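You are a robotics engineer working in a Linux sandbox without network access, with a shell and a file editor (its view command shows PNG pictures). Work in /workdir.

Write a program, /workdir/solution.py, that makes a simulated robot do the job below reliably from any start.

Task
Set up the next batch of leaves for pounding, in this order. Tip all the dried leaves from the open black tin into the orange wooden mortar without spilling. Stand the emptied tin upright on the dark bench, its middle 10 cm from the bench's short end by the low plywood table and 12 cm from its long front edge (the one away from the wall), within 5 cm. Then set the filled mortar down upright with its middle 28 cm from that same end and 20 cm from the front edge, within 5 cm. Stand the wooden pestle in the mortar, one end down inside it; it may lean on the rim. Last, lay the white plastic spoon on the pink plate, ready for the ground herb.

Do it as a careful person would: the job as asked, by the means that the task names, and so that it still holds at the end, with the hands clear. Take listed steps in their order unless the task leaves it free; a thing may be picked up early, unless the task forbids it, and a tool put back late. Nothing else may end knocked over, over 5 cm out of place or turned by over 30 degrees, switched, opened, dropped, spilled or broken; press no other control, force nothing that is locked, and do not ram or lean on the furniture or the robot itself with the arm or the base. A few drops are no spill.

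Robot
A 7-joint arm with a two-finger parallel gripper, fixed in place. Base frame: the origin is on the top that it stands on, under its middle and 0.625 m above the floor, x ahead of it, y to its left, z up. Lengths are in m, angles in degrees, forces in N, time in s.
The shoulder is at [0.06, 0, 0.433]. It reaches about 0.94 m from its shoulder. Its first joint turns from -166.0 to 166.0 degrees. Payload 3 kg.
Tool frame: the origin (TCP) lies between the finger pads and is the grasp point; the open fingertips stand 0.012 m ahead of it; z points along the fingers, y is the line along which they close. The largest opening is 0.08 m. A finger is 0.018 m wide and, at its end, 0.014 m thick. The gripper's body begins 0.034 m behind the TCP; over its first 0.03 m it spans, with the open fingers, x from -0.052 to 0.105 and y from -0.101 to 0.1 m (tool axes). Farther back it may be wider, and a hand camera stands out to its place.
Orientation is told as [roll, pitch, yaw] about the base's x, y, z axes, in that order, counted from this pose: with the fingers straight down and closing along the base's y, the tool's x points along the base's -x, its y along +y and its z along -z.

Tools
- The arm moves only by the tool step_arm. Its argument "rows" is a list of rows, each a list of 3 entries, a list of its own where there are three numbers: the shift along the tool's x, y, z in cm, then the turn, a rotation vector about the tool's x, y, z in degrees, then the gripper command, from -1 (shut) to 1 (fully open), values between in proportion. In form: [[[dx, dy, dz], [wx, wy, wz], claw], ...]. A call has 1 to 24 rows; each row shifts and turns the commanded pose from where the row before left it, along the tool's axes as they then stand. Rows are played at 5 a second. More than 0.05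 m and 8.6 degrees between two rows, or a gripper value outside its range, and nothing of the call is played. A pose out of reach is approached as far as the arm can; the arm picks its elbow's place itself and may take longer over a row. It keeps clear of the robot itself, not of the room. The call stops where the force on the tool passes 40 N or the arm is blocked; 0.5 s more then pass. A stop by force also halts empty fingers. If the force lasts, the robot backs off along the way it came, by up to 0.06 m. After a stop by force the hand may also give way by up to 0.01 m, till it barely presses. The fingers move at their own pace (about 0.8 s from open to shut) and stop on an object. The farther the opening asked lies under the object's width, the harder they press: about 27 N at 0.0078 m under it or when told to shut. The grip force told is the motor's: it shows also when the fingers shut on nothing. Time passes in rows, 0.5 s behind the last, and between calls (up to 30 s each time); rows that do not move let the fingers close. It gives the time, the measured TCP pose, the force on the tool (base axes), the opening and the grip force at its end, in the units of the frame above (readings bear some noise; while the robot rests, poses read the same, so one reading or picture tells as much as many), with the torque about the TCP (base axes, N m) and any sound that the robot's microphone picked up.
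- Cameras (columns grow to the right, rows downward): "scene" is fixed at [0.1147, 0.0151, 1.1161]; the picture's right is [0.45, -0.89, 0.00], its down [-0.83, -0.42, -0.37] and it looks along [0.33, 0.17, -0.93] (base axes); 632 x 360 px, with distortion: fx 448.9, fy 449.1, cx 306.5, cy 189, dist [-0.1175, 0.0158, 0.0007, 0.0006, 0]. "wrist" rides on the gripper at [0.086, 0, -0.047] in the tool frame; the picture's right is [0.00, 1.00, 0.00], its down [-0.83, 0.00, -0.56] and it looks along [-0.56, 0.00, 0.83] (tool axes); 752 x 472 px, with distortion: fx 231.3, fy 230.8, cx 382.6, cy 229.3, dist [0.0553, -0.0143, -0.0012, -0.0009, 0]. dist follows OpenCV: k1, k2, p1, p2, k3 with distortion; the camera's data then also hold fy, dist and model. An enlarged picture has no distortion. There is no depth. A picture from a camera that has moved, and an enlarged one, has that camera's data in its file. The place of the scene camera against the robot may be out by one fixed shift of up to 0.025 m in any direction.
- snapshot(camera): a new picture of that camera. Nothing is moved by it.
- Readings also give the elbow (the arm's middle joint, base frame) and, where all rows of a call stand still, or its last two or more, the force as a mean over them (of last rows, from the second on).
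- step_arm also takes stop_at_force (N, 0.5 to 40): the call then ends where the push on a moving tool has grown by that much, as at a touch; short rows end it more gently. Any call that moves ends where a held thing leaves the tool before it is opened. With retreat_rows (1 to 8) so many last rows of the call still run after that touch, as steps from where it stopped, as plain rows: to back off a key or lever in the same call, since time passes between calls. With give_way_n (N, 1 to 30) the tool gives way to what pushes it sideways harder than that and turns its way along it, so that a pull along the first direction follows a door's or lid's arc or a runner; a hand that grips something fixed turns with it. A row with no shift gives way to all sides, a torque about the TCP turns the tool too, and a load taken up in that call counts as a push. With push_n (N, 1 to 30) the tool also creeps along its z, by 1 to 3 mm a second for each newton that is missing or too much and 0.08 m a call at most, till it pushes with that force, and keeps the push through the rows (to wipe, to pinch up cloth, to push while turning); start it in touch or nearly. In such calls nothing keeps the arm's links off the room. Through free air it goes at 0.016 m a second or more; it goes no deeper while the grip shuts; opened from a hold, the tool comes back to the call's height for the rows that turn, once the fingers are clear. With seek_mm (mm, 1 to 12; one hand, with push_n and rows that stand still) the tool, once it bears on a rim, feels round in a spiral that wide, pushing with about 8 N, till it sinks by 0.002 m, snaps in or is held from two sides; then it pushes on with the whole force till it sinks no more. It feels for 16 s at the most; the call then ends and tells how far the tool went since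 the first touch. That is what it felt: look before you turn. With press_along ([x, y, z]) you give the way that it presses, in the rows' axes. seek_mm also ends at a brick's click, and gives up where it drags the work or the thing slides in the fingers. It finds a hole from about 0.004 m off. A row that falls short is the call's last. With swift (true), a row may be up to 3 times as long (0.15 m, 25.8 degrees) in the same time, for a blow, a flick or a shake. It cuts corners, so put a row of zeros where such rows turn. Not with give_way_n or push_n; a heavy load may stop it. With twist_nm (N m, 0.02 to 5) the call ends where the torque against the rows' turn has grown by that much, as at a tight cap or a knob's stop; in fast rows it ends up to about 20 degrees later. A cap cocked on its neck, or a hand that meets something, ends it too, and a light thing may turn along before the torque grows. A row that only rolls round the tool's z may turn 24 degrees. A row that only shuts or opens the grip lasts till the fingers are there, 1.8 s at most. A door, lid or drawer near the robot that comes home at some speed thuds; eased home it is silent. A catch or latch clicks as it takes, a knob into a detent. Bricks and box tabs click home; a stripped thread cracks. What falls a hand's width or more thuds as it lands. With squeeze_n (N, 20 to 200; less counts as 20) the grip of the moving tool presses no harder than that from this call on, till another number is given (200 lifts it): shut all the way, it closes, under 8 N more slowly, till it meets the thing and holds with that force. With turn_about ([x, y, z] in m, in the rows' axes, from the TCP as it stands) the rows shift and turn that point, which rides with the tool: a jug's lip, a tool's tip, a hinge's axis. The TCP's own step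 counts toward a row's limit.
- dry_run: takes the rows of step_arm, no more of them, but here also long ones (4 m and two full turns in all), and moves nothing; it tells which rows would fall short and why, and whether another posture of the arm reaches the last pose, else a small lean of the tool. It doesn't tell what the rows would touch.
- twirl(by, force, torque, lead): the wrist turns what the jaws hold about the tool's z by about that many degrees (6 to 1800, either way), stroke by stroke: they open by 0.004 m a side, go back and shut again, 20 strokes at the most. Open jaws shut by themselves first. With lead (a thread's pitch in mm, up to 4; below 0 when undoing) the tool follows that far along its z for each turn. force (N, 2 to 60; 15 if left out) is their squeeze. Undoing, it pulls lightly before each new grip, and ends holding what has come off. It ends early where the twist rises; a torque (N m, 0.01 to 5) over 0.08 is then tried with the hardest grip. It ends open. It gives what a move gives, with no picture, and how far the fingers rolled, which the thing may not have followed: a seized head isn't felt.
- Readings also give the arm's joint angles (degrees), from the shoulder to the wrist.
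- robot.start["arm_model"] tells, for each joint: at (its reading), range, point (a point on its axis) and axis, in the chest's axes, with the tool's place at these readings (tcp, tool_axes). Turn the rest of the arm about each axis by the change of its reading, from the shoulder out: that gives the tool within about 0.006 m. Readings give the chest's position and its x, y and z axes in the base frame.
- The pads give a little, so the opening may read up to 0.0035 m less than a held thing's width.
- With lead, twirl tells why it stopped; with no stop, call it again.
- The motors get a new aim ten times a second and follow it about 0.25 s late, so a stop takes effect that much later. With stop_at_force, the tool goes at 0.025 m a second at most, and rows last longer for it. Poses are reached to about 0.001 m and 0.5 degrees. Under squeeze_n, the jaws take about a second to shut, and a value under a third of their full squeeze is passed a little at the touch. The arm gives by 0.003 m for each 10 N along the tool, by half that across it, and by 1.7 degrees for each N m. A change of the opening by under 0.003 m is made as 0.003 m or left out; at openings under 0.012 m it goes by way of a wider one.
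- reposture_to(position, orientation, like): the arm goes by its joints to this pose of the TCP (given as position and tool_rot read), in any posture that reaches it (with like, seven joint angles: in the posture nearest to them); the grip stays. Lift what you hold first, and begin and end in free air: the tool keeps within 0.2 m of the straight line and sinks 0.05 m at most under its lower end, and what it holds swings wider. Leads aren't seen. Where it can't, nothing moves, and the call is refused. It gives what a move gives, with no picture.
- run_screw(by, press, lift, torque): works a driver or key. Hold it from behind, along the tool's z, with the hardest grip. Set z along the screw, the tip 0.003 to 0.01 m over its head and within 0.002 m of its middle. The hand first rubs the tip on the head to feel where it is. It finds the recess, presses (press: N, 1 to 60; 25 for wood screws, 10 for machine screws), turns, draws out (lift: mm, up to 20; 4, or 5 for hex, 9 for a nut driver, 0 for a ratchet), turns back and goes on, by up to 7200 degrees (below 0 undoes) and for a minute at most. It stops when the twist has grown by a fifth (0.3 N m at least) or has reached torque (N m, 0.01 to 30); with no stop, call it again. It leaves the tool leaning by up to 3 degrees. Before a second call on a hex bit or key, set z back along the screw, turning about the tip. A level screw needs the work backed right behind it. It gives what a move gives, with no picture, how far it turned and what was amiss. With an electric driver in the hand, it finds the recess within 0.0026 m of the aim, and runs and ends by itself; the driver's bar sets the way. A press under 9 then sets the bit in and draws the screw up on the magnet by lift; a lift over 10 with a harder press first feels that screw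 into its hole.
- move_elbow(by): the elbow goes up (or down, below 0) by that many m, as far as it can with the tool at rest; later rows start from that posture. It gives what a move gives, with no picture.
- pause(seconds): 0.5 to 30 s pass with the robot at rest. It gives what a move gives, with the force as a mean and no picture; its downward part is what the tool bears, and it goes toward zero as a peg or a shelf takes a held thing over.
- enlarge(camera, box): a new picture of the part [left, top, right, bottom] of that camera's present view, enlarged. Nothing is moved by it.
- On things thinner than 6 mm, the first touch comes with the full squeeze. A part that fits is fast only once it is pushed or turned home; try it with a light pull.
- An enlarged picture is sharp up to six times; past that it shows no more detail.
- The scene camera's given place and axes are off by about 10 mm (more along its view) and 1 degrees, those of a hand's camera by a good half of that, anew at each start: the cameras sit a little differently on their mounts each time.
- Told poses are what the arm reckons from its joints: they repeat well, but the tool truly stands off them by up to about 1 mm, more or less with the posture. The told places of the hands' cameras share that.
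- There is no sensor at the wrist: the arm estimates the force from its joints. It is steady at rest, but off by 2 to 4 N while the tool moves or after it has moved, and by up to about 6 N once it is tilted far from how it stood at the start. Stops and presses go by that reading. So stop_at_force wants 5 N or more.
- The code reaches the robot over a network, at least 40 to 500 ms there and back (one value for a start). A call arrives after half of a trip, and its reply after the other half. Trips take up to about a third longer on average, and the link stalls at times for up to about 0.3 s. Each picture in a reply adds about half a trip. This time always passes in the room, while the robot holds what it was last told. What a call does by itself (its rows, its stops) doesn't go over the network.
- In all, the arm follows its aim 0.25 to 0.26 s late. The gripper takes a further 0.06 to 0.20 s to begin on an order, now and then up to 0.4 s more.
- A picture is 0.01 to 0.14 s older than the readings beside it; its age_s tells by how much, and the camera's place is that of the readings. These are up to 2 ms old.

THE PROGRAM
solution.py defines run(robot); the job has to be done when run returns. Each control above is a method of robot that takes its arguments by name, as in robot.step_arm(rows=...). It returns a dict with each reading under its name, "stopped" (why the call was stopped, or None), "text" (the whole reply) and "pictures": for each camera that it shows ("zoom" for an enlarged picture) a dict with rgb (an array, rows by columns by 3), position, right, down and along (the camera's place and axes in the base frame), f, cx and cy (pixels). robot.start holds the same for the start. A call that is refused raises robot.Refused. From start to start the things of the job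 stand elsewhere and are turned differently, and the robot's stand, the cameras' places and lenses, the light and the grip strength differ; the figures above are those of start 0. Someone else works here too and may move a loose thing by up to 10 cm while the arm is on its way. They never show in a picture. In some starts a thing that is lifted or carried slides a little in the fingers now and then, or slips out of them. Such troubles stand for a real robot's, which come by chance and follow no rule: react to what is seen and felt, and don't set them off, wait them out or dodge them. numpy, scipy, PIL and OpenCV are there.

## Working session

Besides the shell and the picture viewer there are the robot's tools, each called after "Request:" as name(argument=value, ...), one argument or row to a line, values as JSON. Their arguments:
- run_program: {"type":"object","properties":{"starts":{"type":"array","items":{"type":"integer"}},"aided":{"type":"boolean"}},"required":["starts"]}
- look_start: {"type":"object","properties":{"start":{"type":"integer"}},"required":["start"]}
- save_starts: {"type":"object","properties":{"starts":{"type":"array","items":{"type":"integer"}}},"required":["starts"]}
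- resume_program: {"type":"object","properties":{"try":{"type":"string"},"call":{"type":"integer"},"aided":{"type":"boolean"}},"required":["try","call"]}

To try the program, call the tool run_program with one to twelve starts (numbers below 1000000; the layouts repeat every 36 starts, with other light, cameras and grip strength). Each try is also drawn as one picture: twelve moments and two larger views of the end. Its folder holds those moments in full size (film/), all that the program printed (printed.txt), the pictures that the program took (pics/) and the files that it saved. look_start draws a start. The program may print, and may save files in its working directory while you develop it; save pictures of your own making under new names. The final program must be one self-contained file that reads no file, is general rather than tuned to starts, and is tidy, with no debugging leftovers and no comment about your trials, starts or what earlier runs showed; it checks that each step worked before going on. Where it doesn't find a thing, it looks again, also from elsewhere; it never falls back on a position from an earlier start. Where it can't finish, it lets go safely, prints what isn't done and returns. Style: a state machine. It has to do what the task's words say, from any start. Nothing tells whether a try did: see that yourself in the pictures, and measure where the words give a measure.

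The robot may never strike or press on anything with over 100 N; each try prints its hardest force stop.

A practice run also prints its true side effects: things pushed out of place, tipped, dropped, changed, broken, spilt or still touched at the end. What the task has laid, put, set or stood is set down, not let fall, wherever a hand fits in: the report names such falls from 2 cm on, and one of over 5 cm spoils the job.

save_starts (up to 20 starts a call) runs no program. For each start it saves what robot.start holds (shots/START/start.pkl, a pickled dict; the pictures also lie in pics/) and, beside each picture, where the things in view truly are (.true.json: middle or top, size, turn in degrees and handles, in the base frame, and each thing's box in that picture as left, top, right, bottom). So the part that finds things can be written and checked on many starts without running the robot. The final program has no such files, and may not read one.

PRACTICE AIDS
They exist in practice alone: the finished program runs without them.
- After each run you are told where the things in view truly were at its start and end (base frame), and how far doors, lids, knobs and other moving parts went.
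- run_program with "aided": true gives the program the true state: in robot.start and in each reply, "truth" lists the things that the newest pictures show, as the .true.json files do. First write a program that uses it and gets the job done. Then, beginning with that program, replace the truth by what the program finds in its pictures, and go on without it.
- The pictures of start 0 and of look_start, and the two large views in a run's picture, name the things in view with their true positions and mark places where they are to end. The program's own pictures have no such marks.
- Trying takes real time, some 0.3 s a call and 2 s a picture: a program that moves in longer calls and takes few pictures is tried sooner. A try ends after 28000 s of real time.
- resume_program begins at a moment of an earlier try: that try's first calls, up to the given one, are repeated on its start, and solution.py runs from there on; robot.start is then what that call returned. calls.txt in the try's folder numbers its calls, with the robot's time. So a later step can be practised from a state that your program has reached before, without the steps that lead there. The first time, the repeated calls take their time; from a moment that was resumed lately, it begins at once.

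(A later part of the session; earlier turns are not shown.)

Request:
run_program(
  starts=[67,72,75,81,86,92],
  aided=true,
)

```text
start 67: the program ran to its end; ended at 548 s after 279 calls; force stops 0; side effects: spoon was dropped, not set down; tin full was dropped, not set down; pestle was dropped, not set down; plastic spoon was let fall 23 cm into its place; picture: runs/014_start67/film.png
truly, at the start (base frame, m): dried leaf tin middle [0.608, 0.396, 0.181], turned 70.0 degrees; wooden mortar middle [0.376, 0.154, 0.181], turned 180.0 degrees; bench front strip top [0.88, 0.445, 0.124], turned 180.0 degrees; wooden pestle middle [0.577, 0.137, 0.141], turned -74.0 degrees; plastic spoon middle [0.384, 0.326, 0.126], turned 151.0 degrees; pink plate middle [0.55, -0.075, 0.136], turned 173.0 degrees; filter bag pack middle [0.396, -0.072, 0.129], turned 168.0 degrees; sealer jaw middle [0.351, 0.043, 0.135], turned to 14.7 degrees (shut 15.0, open 0.0); heat sealer middle [0.319, 0.052, 0.135], turned -66.0 degrees; pocket scale middle [0.42, 0.032, 0.132], turned -173.0 degrees
truly, at the end (base frame, m): dried leaf tin middle [0.351, 0.483, 0.181], turned -50.0 degrees; wooden mortar middle [0.537, 0.379, 0.18], turned -64.0 degrees; bench front strip top [0.88, 0.445, 0.124], turned 180.0 degrees; wooden pestle middle [0.566, 0.369, 0.237], turned 154.0 degrees; plastic spoon middle [0.552, -0.061, 0.131], turned -6.0 degrees; pink plate middle [0.551, -0.075, 0.136], turned 173.0 degrees; lid middle [0.77, 0.21, 0.134], turned 180.0 degrees
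truly, parts that move: sealer jaw turns from 15 (shut) to 0 (open) degrees: 14.7 at the start, 14.7 to 14.7 on the way, 14.7 at the end; scale power key slides from 0 (shut) to 1 (open) mm: -0 at the start, -0 to -0 on the way, -0 at the end; scale tare key slides from 0 (shut) to 1 (open) mm: -0 at the start, -0 to -0 on the way, -0 at the end; sealer power key slides from 0 (shut) to 2 (open) mm: -0 at the start, -0 to -0 on the way, -0 at the end
DROP stand_tin.carry 7 15
stand_tin: the arm was stopped: the held thing left the tool (dev)
put_spoon_aside: there is no free route for the arm
take_pestle: the arm was stopped: stopped in row 5: the held thing left the tool; the commanded pose is now the measured one
DROP stand_pestle.bring_to_mortar 18 24
stand_pestle: the arm was stopped: the held thing left the tool (dev)
check_pestle: the pestle is not in the mortar
take_pestle: the arm was stopped: stopped in row 6: the held thing left the tool; the commanded pose is now the measured one
DROP lay_spoon.carry 19 23
lay_spoon: the arm was stopped: the held thing left the tool (dev)
take_spoon: the spoon is not where it was
The job is done.

start 72: the program ran to its end; ended at 261 s after 130 calls; force stops 0; side effects: spoon on the floor; picture: runs/014_start72/film.png
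truly, at the start (base frame, m): dried leaf tin middle [0.433, 0.366, 0.181], turned -26.0 degrees; wooden mortar middle [0.376, 0.154, 0.181], turned 180.0 degrees; bench front strip top [0.88, 0.445, 0.124], turned 180.0 degrees; wooden pestle middle [0.577, 0.137, 0.141], turned -74.0 degrees; mortar top [0.376, 0.154, 0.151], turned 180.0 degrees; plastic spoon middle [0.325, 0.302, 0.126], turned -84.0 degrees; pink plate middle [0.55, -0.075, 0.136], turned 173.0 degrees; sealer power key middle [0.298, 0.082, 0.145], slid to -0.0 (shut 0.0, open 0.002); sealer jaw middle [0.351, 0.044, 0.135], turned to 14.7 degrees (shut 15.0, open 0.0); pocket scale middle [0.42, 0.032, 0.132], turned -173.0 degrees; heat sealer middle [0.319, 0.052, 0.135], turned -66.0 degrees
truly, at the end (base frame, m): dried leaf tin middle [0.352, 0.454, 0.181], turned 30.0 degrees; wooden mortar middle [0.376, 0.154, 0.181], turned 180.0 degrees; bench front strip top [0.88, 0.445, 0.124], turned 180.0 degrees; wooden pestle middle [0.577, 0.137, 0.141], turned -74.0 degrees; mortar top [0.376, 0.154, 0.151], turned 180.0 degrees; plastic spoon middle [-0.223, 0.289, -0.623], turned 156.0 degrees; pink plate middle [0.55, -0.075, 0.136], turned 173.0 degrees; scale power key middle [0.435, 0.058, 0.137], slid to -0.0 (shut 0.0, open 0.001); sealer power key middle [0.298, 0.082, 0.145], slid to -0.0 (shut 0.0, open 0.002); scale tare key middle [0.399, 0.053, 0.137], slid to -0.0 (shut 0.0, open 0.001); sealer jaw middle [0.351, 0.044, 0.135], turned to 14.7 degrees (shut 15.0, open 0.0); pocket scale middle [0.42, 0.032, 0.132], turned -173.0 degrees; heat sealer middle [0.319, 0.052, 0.135], turned -66.0 degrees
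truly, parts that move: sealer power key slides from 0 (shut) to 2 (open) mm: -0 at the start, -0 to -0 on the way, -0 at the end; sealer jaw turns from 15 (shut) to 0 (open) degrees: 14.7 at the start, 14.7 to 14.7 on the way, 14.7 at the end; scale power key slides from 0 (shut) to 1 (open) mm: -0 at the start, -0 to -0 on the way, -0 at the end; scale tare key slides from 0 (shut) to 1 (open) mm: -0 at the start, -0 to -0 on the way, -0 at the end
DROP stand_tin.carry 8 16
stand_tin: the arm was stopped: the held thing left the tool (dev)
take_mortar: the leaves are not in the mortar
take_mortar: the leaves are not in the mortar
take_mortar: the leaves are not in the mortar
take_mortar: the leaves are not in the mortar
take_mortar: the leaves are not in the mortar
take_mortar: the leaves are not in the mortar
take_mortar: the leaves are not in the mortar
take_mortar: the leaves are not in the mortar
take_mortar: the leaves are not in the mortar
Not done: set the mortar at its place; stand the pestle in the mortar; lay the spoon on the plate

start 75: the program ran to its end; ended at 538 s after 235 calls; force stops 0; side effects: pestle was dropped, not set down; picture: runs/014_start75/film.png
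truly, at the start (base frame, m): dried leaf tin middle [0.434, 0.452, 0.181], turned -160.0 degrees; wooden mortar middle [0.376, 0.154, 0.181], turned 180.0 degrees; bench front strip top [0.88, 0.445, 0.124], turned 180.0 degrees; wooden pestle middle [0.577, 0.137, 0.141], turned -74.0 degrees; mortar top [0.376, 0.154, 0.151], turned 180.0 degrees; plastic spoon middle [0.346, 0.323, 0.126], turned -63.0 degrees; pink plate middle [0.55, -0.075, 0.136], turned 173.0 degrees
truly, at the end (base frame, m): dried leaf tin middle [0.343, 0.475, 0.181], turned 82.0 degrees; wooden mortar middle [0.536, 0.372, 0.18], turned -180.0 degrees; bench front strip top [0.88, 0.445, 0.124], turned 180.0 degrees; wooden pestle middle [0.39, 0.429, 0.141], turned -101.0 degrees; mortar top [0.536, 0.372, 0.15], turned -180.0 degrees; plastic spoon middle [0.325, 0.31, 0.126], turned -52.0 degrees; pink plate middle [0.55, -0.075, 0.136], turned 173.0 degrees
truly, parts that move: sealer jaw turns from 15 (shut) to 0 (open) degrees: 14.7 at the start, 14.7 to 14.7 on the way, 14.7 at the end; scale tare key slides from 0 (shut) to 1 (open) mm: -0 at the start, -0 to -0 on the way, -0 at the end; sealer power key slides from 0 (shut) to 2 (open) mm: -0 at the start, -0 to -0 on the way, -0 at the end; scale power key slides from 0 (shut) to 1 (open) mm: -0 at the start, -0 to -0 on the way, -0 at the end
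DROP stand_tin.carry 9 15
stand_tin: the arm was stopped: the held thing left the tool (dev)
take_tin: the arm was stopped: stopped in row 5: the held thing left the tool; the commanded pose is now the measured one
take_tin: the arm was stopped: stopped in row 6: the held thing left the tool; the commanded pose is now the measured one
take_tin: the arm was stopped: stopped in row 7: the held thing left the tool; the commanded pose is now the measured one
take_pestle: the arm was stopped: stopped in row 7: the held thing left the tool; the commanded pose is now the measured one
take_pestle: the arm was stopped: stopped in row 6: the held thing left the tool; the commanded pose is now the measured one
DROP stand_pestle.bring_to_mortar 9 11
stand_pestle: the arm was stopped: the held thing left the tool (dev)
check_pestle: the pestle is not in the mortar
take_pestle: there is no free route for the arm
take_pestle: there is no free route for the arm
take_pestle: there is no free route for the arm
take_pestle: there is no free route for the arm
take_pestle: there is no free route for the arm
Not done: stand the pestle in the mortar; lay the spoon on the plate

start 81: the program ran to its end; ended at 302 s after 159 calls; force stops 0; side effects: pestle was dropped, not set down; picture: runs/014_start81/film.png
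truly, at the start (base frame, m): dried leaf tin middle [0.713, 0.362, 0.181], turned 79.0 degrees; wooden mortar middle [0.376, 0.154, 0.181], turned -180.0 degrees; bench front strip top [0.88, 0.445, 0.124], turned -180.0 degrees; wooden pestle middle [0.577, 0.137, 0.141], turned -74.0 degrees; plastic spoon middle [0.386, 0.293, 0.126], turned -49.0 degrees; pink plate middle [0.55, -0.075, 0.136], turned 173.0 degrees
truly, at the end (base frame, m): dried leaf tin middle [0.346, 0.452, 0.181], turned 1.0 degrees; wooden mortar middle [0.545, 0.372, 0.18], turned 150.0 degrees; bench front strip top [0.88, 0.445, 0.124], turned -180.0 degrees; wooden pestle middle [0.587, 0.184, 0.142], turned -43.0 degrees; mortar top [0.545, 0.372, 0.15], turned 150.0 degrees; plastic spoon middle [0.38, 0.293, 0.126], turned -51.0 degrees; pink plate middle [0.55, -0.075, 0.136], turned 173.0 degrees; lid middle [0.77, 0.21, 0.134], turned -180.0 degrees; sealed sachet middle [0.719, 0.036, 0.172], turned 176.0 degrees; sealed sachet middle [0.715, 0.035, 0.171], turned 176.0 degrees; sealed sachet middle [0.737, 0.037, 0.172], turned 176.0 degrees; sealed sachet middle [0.723, 0.034, 0.171], turned 176.0 degrees; sealed sachet middle [0.727, 0.034, 0.172], turned 176.0 degrees; sealed sachet middle [0.732, 0.034, 0.172], turned 176.0 degrees; sealed sachet middle [0.746, 0.037, 0.172], turned 176.0 degrees; sealed sachet middle [0.741, 0.036, 0.171], turned 176.0 degrees
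truly, parts that move: sealer jaw turns from 15 (shut) to 0 (open) degrees: 14.7 at the start, 14.7 to 14.7 on the way, 14.7 at the end; scale power key slides from 0 (shut) to 1 (open) mm: -0 at the start, -0 to -0 on the way, -0 at the end; scale tare key slides from 0 (shut) to 1 (open) mm: -0 at the start, -0 to -0 on the way, -0 at the end; sealer power key slides from 0 (shut) to 2 (open) mm: -0 at the start, -0 to -0 on the way, -0 at the end
DROP stand_tin.carry 11 16
stand_tin: the arm was stopped: the held thing left the tool (dev)
DROP stand_pestle.bring_to_mortar 5 24
stand_pestle: the arm was stopped: the held thing left the tool (dev)
check_pestle: the pestle is not in the mortar
take_pestle: there is no free route for the arm
take_pestle: there is no free route for the arm
take_pestle: there is no free route for the arm
take_pestle: there is no free route for the arm
take_pestle: there is no free route for the arm
take_pestle: there is no free route for the arm
take_pestle: there is no free route for the arm
Not done: stand the pestle in the mortar; lay the spoon on the plate

start 86: the program ran to its end; ended at 428 s after 216 calls; force stops 0; side effects: tin full was dropped, not set down; spoon was dropped, not set down; picture: runs/014_start86/film.png
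truly, at the start (base frame, m): dried leaf tin middle [0.547, 0.375, 0.181], turned 159.0 degrees; wooden mortar middle [0.376, 0.154, 0.181], turned 180.0 degrees; bench front strip top [0.88, 0.445, 0.124], turned 180.0 degrees; wooden pestle middle [0.577, 0.137, 0.141], turned -74.0 degrees; mortar top [0.376, 0.154, 0.151], turned 180.0 degrees; plastic spoon middle [0.399, 0.3, 0.126], turned 112.0 degrees; pink plate middle [0.55, -0.075, 0.136], turned 173.0 degrees; scale power key middle [0.435, 0.058, 0.137], slid to -0.0 (shut 0.0, open 0.001); scale tare key middle [0.399, 0.053, 0.137], slid to -0.0 (shut 0.0, open 0.001); pocket scale middle [0.42, 0.032, 0.132], turned -173.0 degrees; sealer jaw middle [0.351, 0.043, 0.135], turned to 14.7 degrees (shut 15.0, open 0.0); sealer power key middle [0.298, 0.082, 0.145], slid to -0.0 (shut 0.0, open 0.002); heat sealer middle [0.319, 0.052, 0.135], turned -66.0 degrees; filter bag pack middle [0.396, -0.072, 0.129], turned 168.0 degrees
truly, at the end (base frame, m): dried leaf tin middle [0.354, 0.453, 0.181], turned -158.0 degrees; wooden mortar middle [0.541, 0.389, 0.18], turned 145.0 degrees; wooden pestle middle [0.561, 0.36, 0.243], turned -65.0 degrees; plastic spoon middle [0.552, -0.061, 0.131], turned -37.0 degrees; pink plate middle [0.55, -0.075, 0.136], turned 173.0 degrees; lid middle [0.77, 0.21, 0.134], turned 180.0 degrees
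truly, parts that move: scale power key slides from 0 (shut) to 1 (open) mm: -0 at the start, -0 to -0 on the way, -0 at the end; scale tare key slides from 0 (shut) to 1 (open) mm: -0 at the start, -0 to -0 on the way, -0 at the end; sealer jaw turns from 15 (shut) to 0 (open) degrees: 14.7 at the start, 14.7 to 14.7 on the way, 14.7 at the end; sealer power key slides from 0 (shut) to 2 (open) mm: -0 at the start, -0 to -0 on the way, -0 at the end
DROP stand_tin.carry 8 16
stand_tin: the arm was stopped: the held thing left the tool (dev)
DROP stand_pestle.bring_to_mortar 12 24
stand_pestle: the arm was stopped: the held thing left the tool (dev)
check_pestle: the pestle is not in the mortar
DROP lay_spoon.carry 7 22
lay_spoon: the arm was stopped: the held thing left the tool (dev)
The job is done.

start 92: the program ran to its end; ended at 469 s after 221 calls; force stops 0; side effects: spoon was dropped, not set down; tin full was dropped, not set down; picture: runs/014_start92/film.png
truly, at the start (base frame, m): dried leaf tin middle [0.644, 0.359, 0.181], turned -53.0 degrees; wooden mortar middle [0.376, 0.154, 0.181], turned 180.0 degrees; bench front strip top [0.88, 0.445, 0.124], turned 180.0 degrees; wooden pestle middle [0.577, 0.137, 0.141], turned -74.0 degrees; mortar top [0.376, 0.154, 0.151], turned 180.0 degrees; plastic spoon middle [0.323, 0.305, 0.126], turned 71.0 degrees; pink plate middle [0.55, -0.075, 0.136], turned 173.0 degrees; stacked drawstring tea bag middle [0.732, -0.09, 0.204], turned 178.0 degrees; stacked drawstring tea bag middle [0.728, -0.134, 0.202], turned 177.0 degrees; stacked drawstring tea bag middle [0.733, -0.058, 0.18], turned 177.0 degrees; stacked drawstring tea bag middle [0.768, -0.059, 0.188], turned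 172.0 degrees; sealed sachet middle [0.719, 0.036, 0.172], turned 176.0 degrees; sealed sachet middle [0.723, 0.034, 0.171], turned 176.0 degrees; sealed sachet middle [0.727, 0.034, 0.172], turned 176.0 degrees; sealed sachet middle [0.732, 0.034, 0.172], turned 176.0 degrees; scale power key middle [0.435, 0.058, 0.137], slid to -0.0 (shut 0.0, open 0.001)
truly, at the end (base frame, m): dried leaf tin middle [0.352, 0.452, 0.181], turned -80.0 degrees; wooden mortar middle [0.536, 0.372, 0.18], turned 150.0 degrees; bench front strip top [0.88, 0.445, 0.124], turned 180.0 degrees; wooden pestle middle [0.557, 0.348, 0.239], turned 143.0 degrees; plastic spoon middle [0.552, -0.063, 0.132], turned -37.0 degrees; pink plate middle [0.551, -0.075, 0.136], turned 173.0 degrees; sealer plug middle [0.271, 0.425, 0.029], turned -90.0 degrees; scale power key middle [0.435, 0.058, 0.137], slid to -0.0 (shut 0.0, open 0.001); lid middle [0.77, 0.21, 0.134], turned 180.0 degrees; scale tare key middle [0.399, 0.053, 0.137], slid to -0.0 (shut 0.0, open 0.001); sealer power key middle [0.298, 0.082, 0.145], slid to -0.0 (shut 0.0, open 0.002)
truly, parts that move: scale power key slides from 0 (shut) to 1 (open) mm: -0 at the start, -0 to -0 on the way, -0 at the end; scale tare key slides from 0 (shut) to 1 (open) mm: -0 at the start, -0 to -0 on the way, -0 at the end; sealer jaw turns from 15 (shut) to 0 (open) degrees: 14.7 at the start, 14.7 to 14.7 on the way, 14.7 at the end; sealer power key slides from 0 (shut) to 2 (open) mm: -0 at the start, -0 to -0 on the way, -0 at the end
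DROP stand_tin.carry 13 16
stand_tin: the arm was stopped: the held thing left the tool (dev)
DROP stand_pestle.bring_to_mortar 20 24
stand_pestle: the arm was stopped: the held thing left the tool (dev)
check_pestle: the pestle is not in the mortar
DROP lay_spoon.carry 2 19
lay_spoon: the arm was stopped: the held thing left the tool (dev)
The job is done.
```

```bash
cd /workdir; ls; ls runs | tail -20; wc -l src/*.py; cat dev/build.sh
```

```text
dev
pics
runs
shots
solution.py
src
start0
011_start46
011_start48
011_start49
011_start50
011_start51
012_start42
012_start46
012_start47
012_start51
012_start59
012_start62
012_start67
012_start71
013_start51
014_start67
014_start72
014_start75
014_start81
014_start86
014_start92
   40 src/00_head.py
  109 src/10_geom.py
  151 src/20_kin.py
  163 src/30_arm.py
   94 src/40_view.py
  214 src/50_find.py
  112 src/55_scout.py
  190 src/60_moves.py
  387 src/70_job.py
 1460 total
#!/bin/sh
# dev/build.sh [final | extra dev files]
cd /workdir
if [ "$1" = final ]; then cat src/*.py > solution.py; else cat src/*.py dev/spy.py "$@" > solution.py; fi
python -c "import ast;ast.parse(open('/workdir/solution.py').read())"; wc -l solution.py
```

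```bash
cd /workdir; cat src/00_head.py src/10_geom.py src/20_kin.py
```

```text
"""Set up a batch of leaves for pounding.

The program calibrates the hand camera from a survey of the bench, finds each thing by its outline,
plans every move on a model of the arm, and runs the job as a state machine (class Job).
"""
from collections import Counter, namedtuple
from functools import partial
from itertools import combinations, product

import cv2
import numpy as np
from scipy.optimize import least_squares
from scipy.spatial.transform import Rotation

# The bench's frame lies on its top, at the corner of the short end and the front edge;
# x runs along the bench and y out of its front.
GOALS = {"tin": np.array([0.10, -0.12, 0.0]), "mortar": np.array([0.28, -0.20, 0.0])}
GOAL_TOLERANCE = 0.042

# Sizes of the things (m). A thing's frame lies under its middle; the spoon's x points to its bowl.
# The pestle's frame lies in its middle, with x from its thick end to its thin end.
TIN_HALF, TIN_CORNER, TIN_REACH, TIN_HEIGHT = 0.037, 0.012, 0.047, 0.113
MORTAR_RADIUS, MORTAR_MOUTH, MORTAR_HEIGHT, MORTAR_FLOOR = 0.061, 0.049, 0.111, 0.026
PESTLE_HALF, PESTLE_RADIUS = 0.097, 0.0165
PLATE_RADIUS, PLATE_FLAT, PLATE_HEIGHT, PLATE_FLOOR = 0.113, 0.085, 0.022, 0.005
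CLOTH = 0.001

# The robot's own mount.
TRUNK = np.array([0.06, 0.0, 0.0])
POLE = np.array([-0.13, 0.17, 0.0])

# What the arm keeps out of, as blocks in the bench's frame (least x, greatest y, greatest z):
# the bench, the wall, the small things along the wall, the boxes beyond them.
BLOCKS = [(0.0, 0.0, 0.0), (-9.0, -0.78, 9.0), (0.0, -0.47, 0.026), (0.445, -0.48, 0.11)]


class Trouble(Exception):
    """A step did not go as it should."""


# ---------------------------------------------------------------- geometry

ORIGIN = np.zeros(3)
AHEAD, LEFT, UP = np.eye(3)
FINGERS_DOWN = np.diag([-1.0, 1.0, -1.0])


def heading(degrees):
    """The level unit vector at this angle from the base's x."""
    return np.array([np.cos(np.radians(degrees)), np.sin(np.radians(degrees)), 0.0])


def bearing(vector):
    return np.degrees(np.arctan2(vector[1], vector[0]))


def wrap(degrees):
    return (degrees + 180) % 360 - 180


def unit(vectors):
    return vectors / np.linalg.norm(vectors, axis=-1, keepdims=True)


def frame(position=ORIGIN, axes=np.eye(3)):
    pose = np.eye(4)
    pose[:3, :3], pose[:3, 3] = axes, position
    return pose


def turn(axis, degrees):
    return Rotation.from_rotvec(np.radians(degrees) * axis).as_matrix()


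def upright(position, yaw=0.0):
    return frame(position, turn(UP, yaw))


def is_upright(pose):
    return pose[2, 2] > 0.9


def tool_pose(position, yaw=0.0, lean=0.0):
    """Fingers down, the camera on the side away from yaw; lean swings the fingers toward yaw."""
    return frame(position, turn(UP, yaw) @ turn(LEFT, -lean) @ FINGERS_DOWN)


def shifted(pose, shift):
    return frame(pose[:3, 3] + shift, pose[:3, :3])


def raised(pose, height):
    return shifted(pose, height * UP)


def backed(pose, distance):
    return pose @ frame([0, 0, -distance])


def turned(pose, axis, degrees, about):
    """The pose turned about an axis through a point."""
    spin = turn(axis, degrees)
    return frame(about + spin @ (pose[:3, 3] - about), spin @ pose[:3, :3])


def placed(poses, points):
    """Points that are given in a frame (or in each of several), in the base's."""
    if poses.ndim == 2:
        return np.asarray(points) @ poses[:3, :3].T + poses[:3, 3]
    return points @ poses[:, :3, :3].transpose(0, 2, 1) + poses[:, None, :3, 3]


def placed_balls(pose, balls):
    return np.c_[placed(pose, balls[:, :3]), balls[:, 3]]


def row_of_balls(first, last, count, radius):
    return [[*point, radius] for point in np.linspace(first, last, count)]


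def distance(first, last):
    return np.linalg.norm(last[:3, 3] - first[:3, 3])


def angle(first, last):
    return np.degrees(np.arccos(np.clip((np.trace(first[:3, :3].T @ last[:3, :3]) - 1) / 2, -1, 1)))


def blend(first, last, share):
    spin = Rotation.from_matrix(first[:3, :3].T @ last[:3, :3]).as_rotvec()
    return frame(first[:3, 3] + share * (last[:3, 3] - first[:3, 3]),
                 first[:3, :3] @ Rotation.from_rotvec(share * spin).as_matrix())


def between(first, last, steps):
    """Poses along the straight way from first (left out) to last."""
    return [blend(first, last, k / steps) for k in range(1, steps + 1)]


def swings(first, last, steps=12):
    """The ways from one tool pose to another, turning left or right about the vertical."""
    short = wrap(bearing(last[:3, 1]) - bearing(first[:3, 1]))
    for yaw in (short - 360, short, short + 360):
        if abs(yaw) < 265:
            unturned = frame(last[:3, 3], turn(UP, -yaw) @ last[:3, :3])
            yield [turned(pose, UP, yaw * (k + 1) / steps, pose[:3, 3])
                   for k, pose in enumerate(between(first, unturned, steps))]


# ---------------------------------------------------------------- the arm's model and the room

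def finger_balls(gap):
    return np.array([ball for side in (-1, 1) for ball in row_of_balls(
        [0, side * (gap / 2 + 0.007), 0.004], [0, side * (gap / 2 + 0.03), -0.04], 6, 0.014)])


# Balls (x, y, z, radius in the tool frame) that cover the hand: body, flange, camera, the box opposite.
HAND = np.array(row_of_balls([0, -0.085, -0.05], [0, 0.085, -0.05], 9, 0.021)
                + row_of_balls([0, -0.08, -0.082], [0, 0.08, -0.082], 7, 0.027)
                + row_of_balls([0, 0, -0.145], [0, 0, -0.25], 3, 0.052)
                + [[0.045, 0.05, -0.13, 0.03], [0.091, 0, -0.055, 0.019], [0.06, 0, -0.07, 0.012]]
                + row_of_balls([-0.04, 0, -0.052], [-0.04, 0, -0.068], 2, 0.019))
FINGERS = finger_balls(0.045)[::2]
LINK_RADII = np.array([0.07, 0.07, 0.07, 0.07, 0.08, 0.085, 0.06, 0.06])
CAMERA = np.array([0.086, 0, -0.047])

# Balls that cover the things, in their own frames.
BODIES = {
    "tin": np.array([ball for x, y in product((-0.017, 0.017), repeat=2)
                     for ball in row_of_balls([x, y, 0.015], [x, y, 0.098], 6, 0.022)]),
    "mortar": np.array([[*(0.045 * heading(way) + 0.016 * UP), 0.016] for way in range(0, 360, 30)]),
    "pestle": np.array(row_of_balls([-0.085, 0, 0], [0.085, 0, 0], 11, 0.019)),
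    "spoon": np.array(row_of_balls([-0.063, 0, 0], [0.018, 0, 0], 8, 0.006)
                      + row_of_balls([0.03, 0, 0], [0.052, 0, 0], 3, 0.016)),
}


class Kinematics:
    """The arm's joints, worked out for many postures at once."""

    def __init__(self, start):
        model = start["arm_model"]
        chest = frame(start["chest position"], np.transpose(start["chest axes"]))
        self.at = np.radians(model["at"])
        self.low, self.high = np.radians(model["range"]).T
        self.points = placed(chest, model["point"])
        self.axes = unit(np.array(model["axis"]) @ chest[:3, :3].T)
        self.tool = chest @ frame(model["tcp"], np.transpose(model["tool_axes"]))

    def forward(self, joints):
        """Tool poses, and a point on and the direction of each joint's axis."""
        link = np.tile(np.eye(4), (len(joints), 1, 1))
        step = link.copy()
        points, axes = [], []
        for k, (point, axis) in enumerate(zip(self.points, self.axes)):
            points.append(link[:, :3, :3] @ point + link[:, :3, 3])
            axes.append(link[:, :3, :3] @ axis)
            cross = np.cross(np.eye(3), axis)
            change = (joints[:, k] - self.at[k])[:, None, None]
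            step[:, :3, :3] = np.eye(3) + np.sin(change) * cross + (1 - np.cos(change)) * (cross @ cross)
            step[:, :3, 3] = point - step[:, :3, :3] @ point
            link = link @ step
        return link @ self.tool, np.stack(points, 1), np.stack(axes, 1)

    def solve(self, joints, goals, rounds):
        """The postures that reach the goals with the least motion, and how far they miss."""
        for _ in range(rounds):
            tools, points, axes = self.forward(joints)
            spin = Rotation.from_matrix(goals[:, :3, :3] @ tools[:, :3, :3].transpose(0, 2, 1)).as_rotvec()
            error = np.concatenate([goals[:, :3, 3] - tools[:, :3, 3], spin], 1)
            rates = np.concatenate([np.cross(axes, tools[:, None, :3, 3] - points), axes], 2)
            damped = rates.transpose(0, 2, 1) @ rates + 1e-4 * np.eye(6)
            step = (rates @ np.linalg.solve(damped, error[..., None]))[..., 0]
            step /= np.maximum(1.0, np.abs(step).max(1, keepdims=True) / 0.4)
            joints = np.clip(joints + step, self.low, self.high)
        return joints, np.abs(error).max(1)

    def postures(self, pose):
        """Postures for this pose, with the elbow swung to either side by degrees."""
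        toward, yaw = bearing(pose[:3, 3] - TRUNK), bearing(pose[:3, 2] - pose[:3, 0])
        roll = wrap(toward - yaw + 45) - 45
        seeds = np.radians([[toward + side, -10, -side, 130, 0, 60, roll] for side in range(-90, 91, 18)])
        joints, miss = self.solve(np.clip(seeds, self.low, self.high), np.tile(pose, (len(seeds), 1, 1)), 25)
        return joints[miss < 1e-3]

    def body(self, joints):
        """The middles of the balls that cover the links (LINK_RADII), and the tool poses."""
        tools, points, axes = self.forward(joints)
        shoulder, upper, elbow, wrist = (points[:, k] for k in (1, 2, 3, 4))
        links = [(shoulder + upper) / 2, upper, elbow + 0.045 * axes[:, 3], elbow - 0.045 * axes[:, 3],
                 0.65 * elbow + 0.35 * wrist, 0.35 * elbow + 0.65 * wrist,
                 wrist + 0.045 * axes[:, 5], wrist - 0.045 * axes[:, 5]]
        return np.stack(links, 1), tools


def outside(*excess):
    """The signed distance to a solid, given how far a point is past each of its faces."""
    excess = np.stack(np.broadcast_arrays(*excess))
    return np.sqrt(np.sum(np.maximum(excess, 0) ** 2, 0)) + np.minimum(excess.max(0), 0)


def own_axes(points, pose):
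    return np.moveaxis((points - pose[:3, 3]) @ pose[:3, :3], -1, 0)


def from_post(points, foot, radius, height):
    x, y, z = np.moveaxis(points - foot, -1, 0)
    return outside(np.hypot(x, y) - radius, z - height)


def from_tin(points, tin):
    x, y, z = own_axes(points, tin)
    across = outside(np.abs(x) - TIN_HALF + TIN_CORNER, np.abs(y) - TIN_HALF + TIN_CORNER) - TIN_CORNER
    return outside(across, z - TIN_HEIGHT, -z)


def from_mortar(points, mortar):
    return from_post(points, mortar[:3, 3], MORTAR_RADIUS, MORTAR_HEIGHT)


def from_pestle(points, pestle):
    """A pestle that leans is given more room than one that lies."""
    x, y, z = own_axes(points, pestle)
    return outside(np.abs(x) - PESTLE_HALF, np.hypot(y, z) - PESTLE_RADIUS) - 0.003 - 0.012 * abs(pestle[2, 0])


class Room:
    """Where the bench and the things are known to be, and how much room they leave the arm."""
    SOLIDS = {"tin": from_tin, "mortar": from_mortar, "pestle": from_pestle}

    def __init__(self, bench=None, places=()):
        self.bench, self.places = bench, dict(places)

    def without(self, *names):
        return Room(self.bench, {name: place for name, place in self.places.items() if name not in names})

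    def from_things(self, points):
        gaps = [self.SOLIDS[name](points, place) for name, place in self.places.items() if name in self.SOLIDS]
        return np.min([np.ones(points.shape[:-1]), *gaps], 0)

    def from_furniture(self, points):
        gaps = [from_post(points, POLE, 0.035, 3.0)]
        if self.bench is not None:
            x, y, z = own_axes(points, self.bench)
            gaps += [outside(first - x, y - front, z - top) for first, front, top in BLOCKS]
        return np.min(gaps, 0)

    def hand_gap(self, tools):
        hand = placed(tools, HAND[:, :3])
        gaps = np.min([self.from_things(hand), self.from_furniture(hand), from_post(hand, TRUNK, 0.12, 0.5)], 0)
        finger_gaps = self.from_things(placed(tools, FINGERS[:, :3])) - FINGERS[:, 3]
        return np.minimum((gaps - HAND[:, 3]).min(1), finger_gaps.min(1) + 0.005)

    def clearance(self, links, tools):
        """The least gap of each posture; the hand may come three times as near as the links."""
        gaps = np.minimum(self.from_things(links), self.from_furniture(links))
        gaps[:, -2:] = np.minimum(gaps[:, -2:], from_post(links[:, -2:], TRUNK, 0.1, 0.5))
        return np.minimum((gaps - LINK_RADII).min(1), 3 * self.hand_gap(tools))
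```

```bash
cd /workdir; cat src/30_arm.py
```

```text
# ---------------------------------------------------------------- moving the arm

class Arm:
    """The robot's controls, in terms of tool poses."""

    def __init__(self, robot):
        self.robot = robot
        self.claw = 1.0
        self.read(robot.start)

    def read(self, reply):
        axes = Rotation.from_euler("xyz", reply["tool_rot"], degrees=True).as_matrix() @ FINGERS_DOWN
        self.pose = frame(reply["position"], axes)
        self.joints = np.radians(reply["joint angles"])
        self.gap = reply["finger_gap"]
        self.stopped = reply["stopped"]

    def row(self, first, last):
        step = np.linalg.inv(first) @ last
        spin = Rotation.from_matrix(step[:3, :3]).as_rotvec(degrees=True)
        return [(100 * step[:3, 3]).tolist(), spin.tolist(), self.claw]

    def follow(self, path, stride=0.03, twist=7.0, **options):
        """Go through the poses, by at most stride (m) and twist (degrees) a row. False if it was stopped."""
        path = [self.pose, *path]
        times = np.cumsum([0] + [max(distance(a, b) / stride, angle(a, b) / twist, 1e-6) for a, b in zip(path, path[1:])])
        count = int(np.ceil(times[-1]))
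        poses = [path[0]]
        for moment in (np.arange(count) + 0.5) * times[-1] / count:
            k = np.searchsorted(times, moment) - 1
            poses.append(blend(path[k], path[k + 1], (moment - times[k]) / (times[k + 1] - times[k])))
        rows = [self.row(a, b) for a, b in zip(poses, [*poses[1:], path[-1]])]
        for first in range(0, len(rows), 24):
            self.read(self.robot.step_arm(rows=rows[first:first + 24], **options))
            if self.stopped:
                return False
        return True

    def go(self, path, **options):
        """Follow a path that should be free, and see that its end is reached."""
        if not self.follow(path, **options):
            raise Trouble(f"the arm was stopped: {self.stopped}")
        if distance(self.pose, path[-1]) > 0.01 or angle(self.pose, path[-1]) > 4:
            raise Trouble("the arm fell short of a pose")

    def touch_down(self, pose, force, above):
        """Go straight down to about this pose, till the force tells of a touch; how far over it that was.
        A touch that comes early is tried again."""
        self.go([raised(pose, above)], stride=0.02)
        height = np.inf
        while not self.follow([raised(pose, -0.015)], stride=min(above / 8, 0.004), stop_at_force=force):
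            height, earlier = self.pose[2, 3] - pose[2, 3], height
            if height < min(above / 3, 0.005) or height > earlier - 0.002:
                break
        return self.pose[2, 3] - pose[2, 3]

    def reposture(self, pose, joints):
        angles = Rotation.from_matrix(pose[:3, :3] @ FINGERS_DOWN).as_euler("xyz", degrees=True)
        self.read(self.robot.reposture_to(position=pose[:3, 3].tolist(), orientation=angles.tolist(),
                                          like=np.degrees(joints).tolist()))
        if self.stopped:
            raise Trouble(f"the arm was stopped: {self.stopped}")

    def set_gap(self, gap):
        self.claw = float(np.clip(gap / 0.04 - 1, -1, 1))
        self.read(self.robot.step_arm(rows=[[[0, 0, 0], [0, 0, 0], self.claw]] * 2))


# Legs of tool poses by name, how much the route is second best, and what was chosen with it.
Route = namedtuple("Route", "legs handicap choice", defaults=(0.0, None))
Plan = namedtuple("Plan", "route joints mark")


def drivable(plan):
    if plan.mark <= 0:
        raise Trouble("there is no free route for the arm")
    return plan.route


class Pilot:
    """Plays routes through on the arm's model, chooses among them, and takes the arm to where they begin."""

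    def __init__(self, arm, kinematics, room):
        self.arm, self.kinematics, self.room = arm, kinematics, room
        self.chance = np.random.default_rng(0)
        self.variety = 0.0

    def play(self, joints, paths, rooms):
        """Marks (1 is comfortable, under 0 is not to be driven) and efforts of paths, each from its posture."""
        kin = self.kinematics
        marks, efforts = np.ones(len(joints)), np.zeros(len(joints))
        joints = joints.copy()
        for k, room in enumerate(rooms):
            live = np.flatnonzero(marks > 0)
            if not len(live):
                break
            moved, miss = kin.solve(joints[live], paths[live, k], 4)
            stride = np.degrees(np.abs(moved - joints[live]).max(1))
            margin = np.degrees(np.minimum(moved - kin.low, kin.high - moved).min(1))
            marks[live] = np.min([marks[live], (margin - 1) / 14, room.clearance(*kin.body(moved)) / 0.05,
                                  (40 - stride) / 15, np.where(miss < 0.004, 1.0, -1.0)], 0)
            efforts[live] += stride / 5000 + np.abs(moved[:, 2]) / (4 * len(rooms))
            joints[live] = moved
        return marks, efforts

    def choose(self, routes, room, from_here=False):
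        """The best route, its first posture and its mark. While it tips the tin, the hand is meant to be at the mortar."""
        paths = np.array([[pose for leg in route.legs.values() for pose in leg] for route in routes])
        postures, starts, numbers = {}, [], []
        for number, path in enumerate(paths):
            key = path[0].tobytes()
            if key not in postures:
                postures[key] = [self.arm.joints] if from_here else self.kinematics.postures(path[0])
            starts += list(postures[key])
            numbers += [number] * len(postures[key])
        if not starts:
            return Plan(None, None, -1.0)
        rooms = [room.without("mortar") if name == "tip" else room for name, leg in routes[0].legs.items() for _ in leg]
        marks, efforts = self.play(np.array(starts), paths[numbers], rooms)
        handicaps = np.array([route.handicap for route in routes]) + self.variety * self.chance.random(len(routes))
        best = np.argmax(marks - efforts - handicaps[numbers] - (marks < 0.2) - 9 * (marks <= 0))
        return Plan(routes[numbers[best]], starts[best], marks[best])

    def onward(self, routes, room):
        """The best of the routes that go on from the arm's present posture."""
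        return drivable(self.choose(routes, room, from_here=True))

    def begin(self, plan):
        """Go to the first pose and posture of a plan; its route."""
        route = drivable(plan)
        self.travel(next(iter(route.legs.values()))[0], plan.joints)
        return route

    def travel(self, pose, joints):
        """Go by the joints to a pose and posture, as high over the things as it takes."""
        arm, kin = self.arm, self.kinematics
        ways = []
        for rise, drop in product((0, 0.08, 0.16, 0.24), repeat=2):
            ends = np.array([raised(arm.pose, rise), raised(pose, drop)])
            (first, last), miss = kin.solve(np.array([arm.joints, joints]), ends, 12)
            gaps = self.room.clearance(*kin.body(np.linspace(first, last, 25)))
            if miss.max() < 0.002 and gaps.min() >= min(gaps[0], gaps[-1], 0.012) - 0.002:
                ways.append((min(gaps.min(), 0.045) - 0.01 * (rise + drop), rise, first, last))
        if not ways:
            raise Trouble("there is no free way for the arm")
        _, rise, first, last = max(ways, key=lambda way: way[0])
        if rise:
            arm.go([raised(arm.pose, rise)])
        pieces = 1 + int(np.degrees(np.abs(last - first)[:6].max()) / 60)
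        for posture in np.linspace(first, last, pieces + 1)[1:]:
            arm.reposture(kin.forward(posture[None])[0][0], posture)
        arm.go([pose])

    def back_off(self):
        """Draw the hand back along the fingers and up, as far as there is a free route."""
        pose = self.arm.pose
        routes = [Route({"back": [backed(pose, back)], "rise": between(backed(pose, back), raised(backed(pose, back), rise), 3)},
                        2 * (0.06 - back) + (0.14 - rise))
                  for back, rise in product((0.06, 0.03, 0.0), (0.14, 0.08, 0.03, 0.0))]
        route = self.onward(routes, Room())
        self.arm.go(route.legs["back"] + route.legs["rise"], stride=0.02)
```

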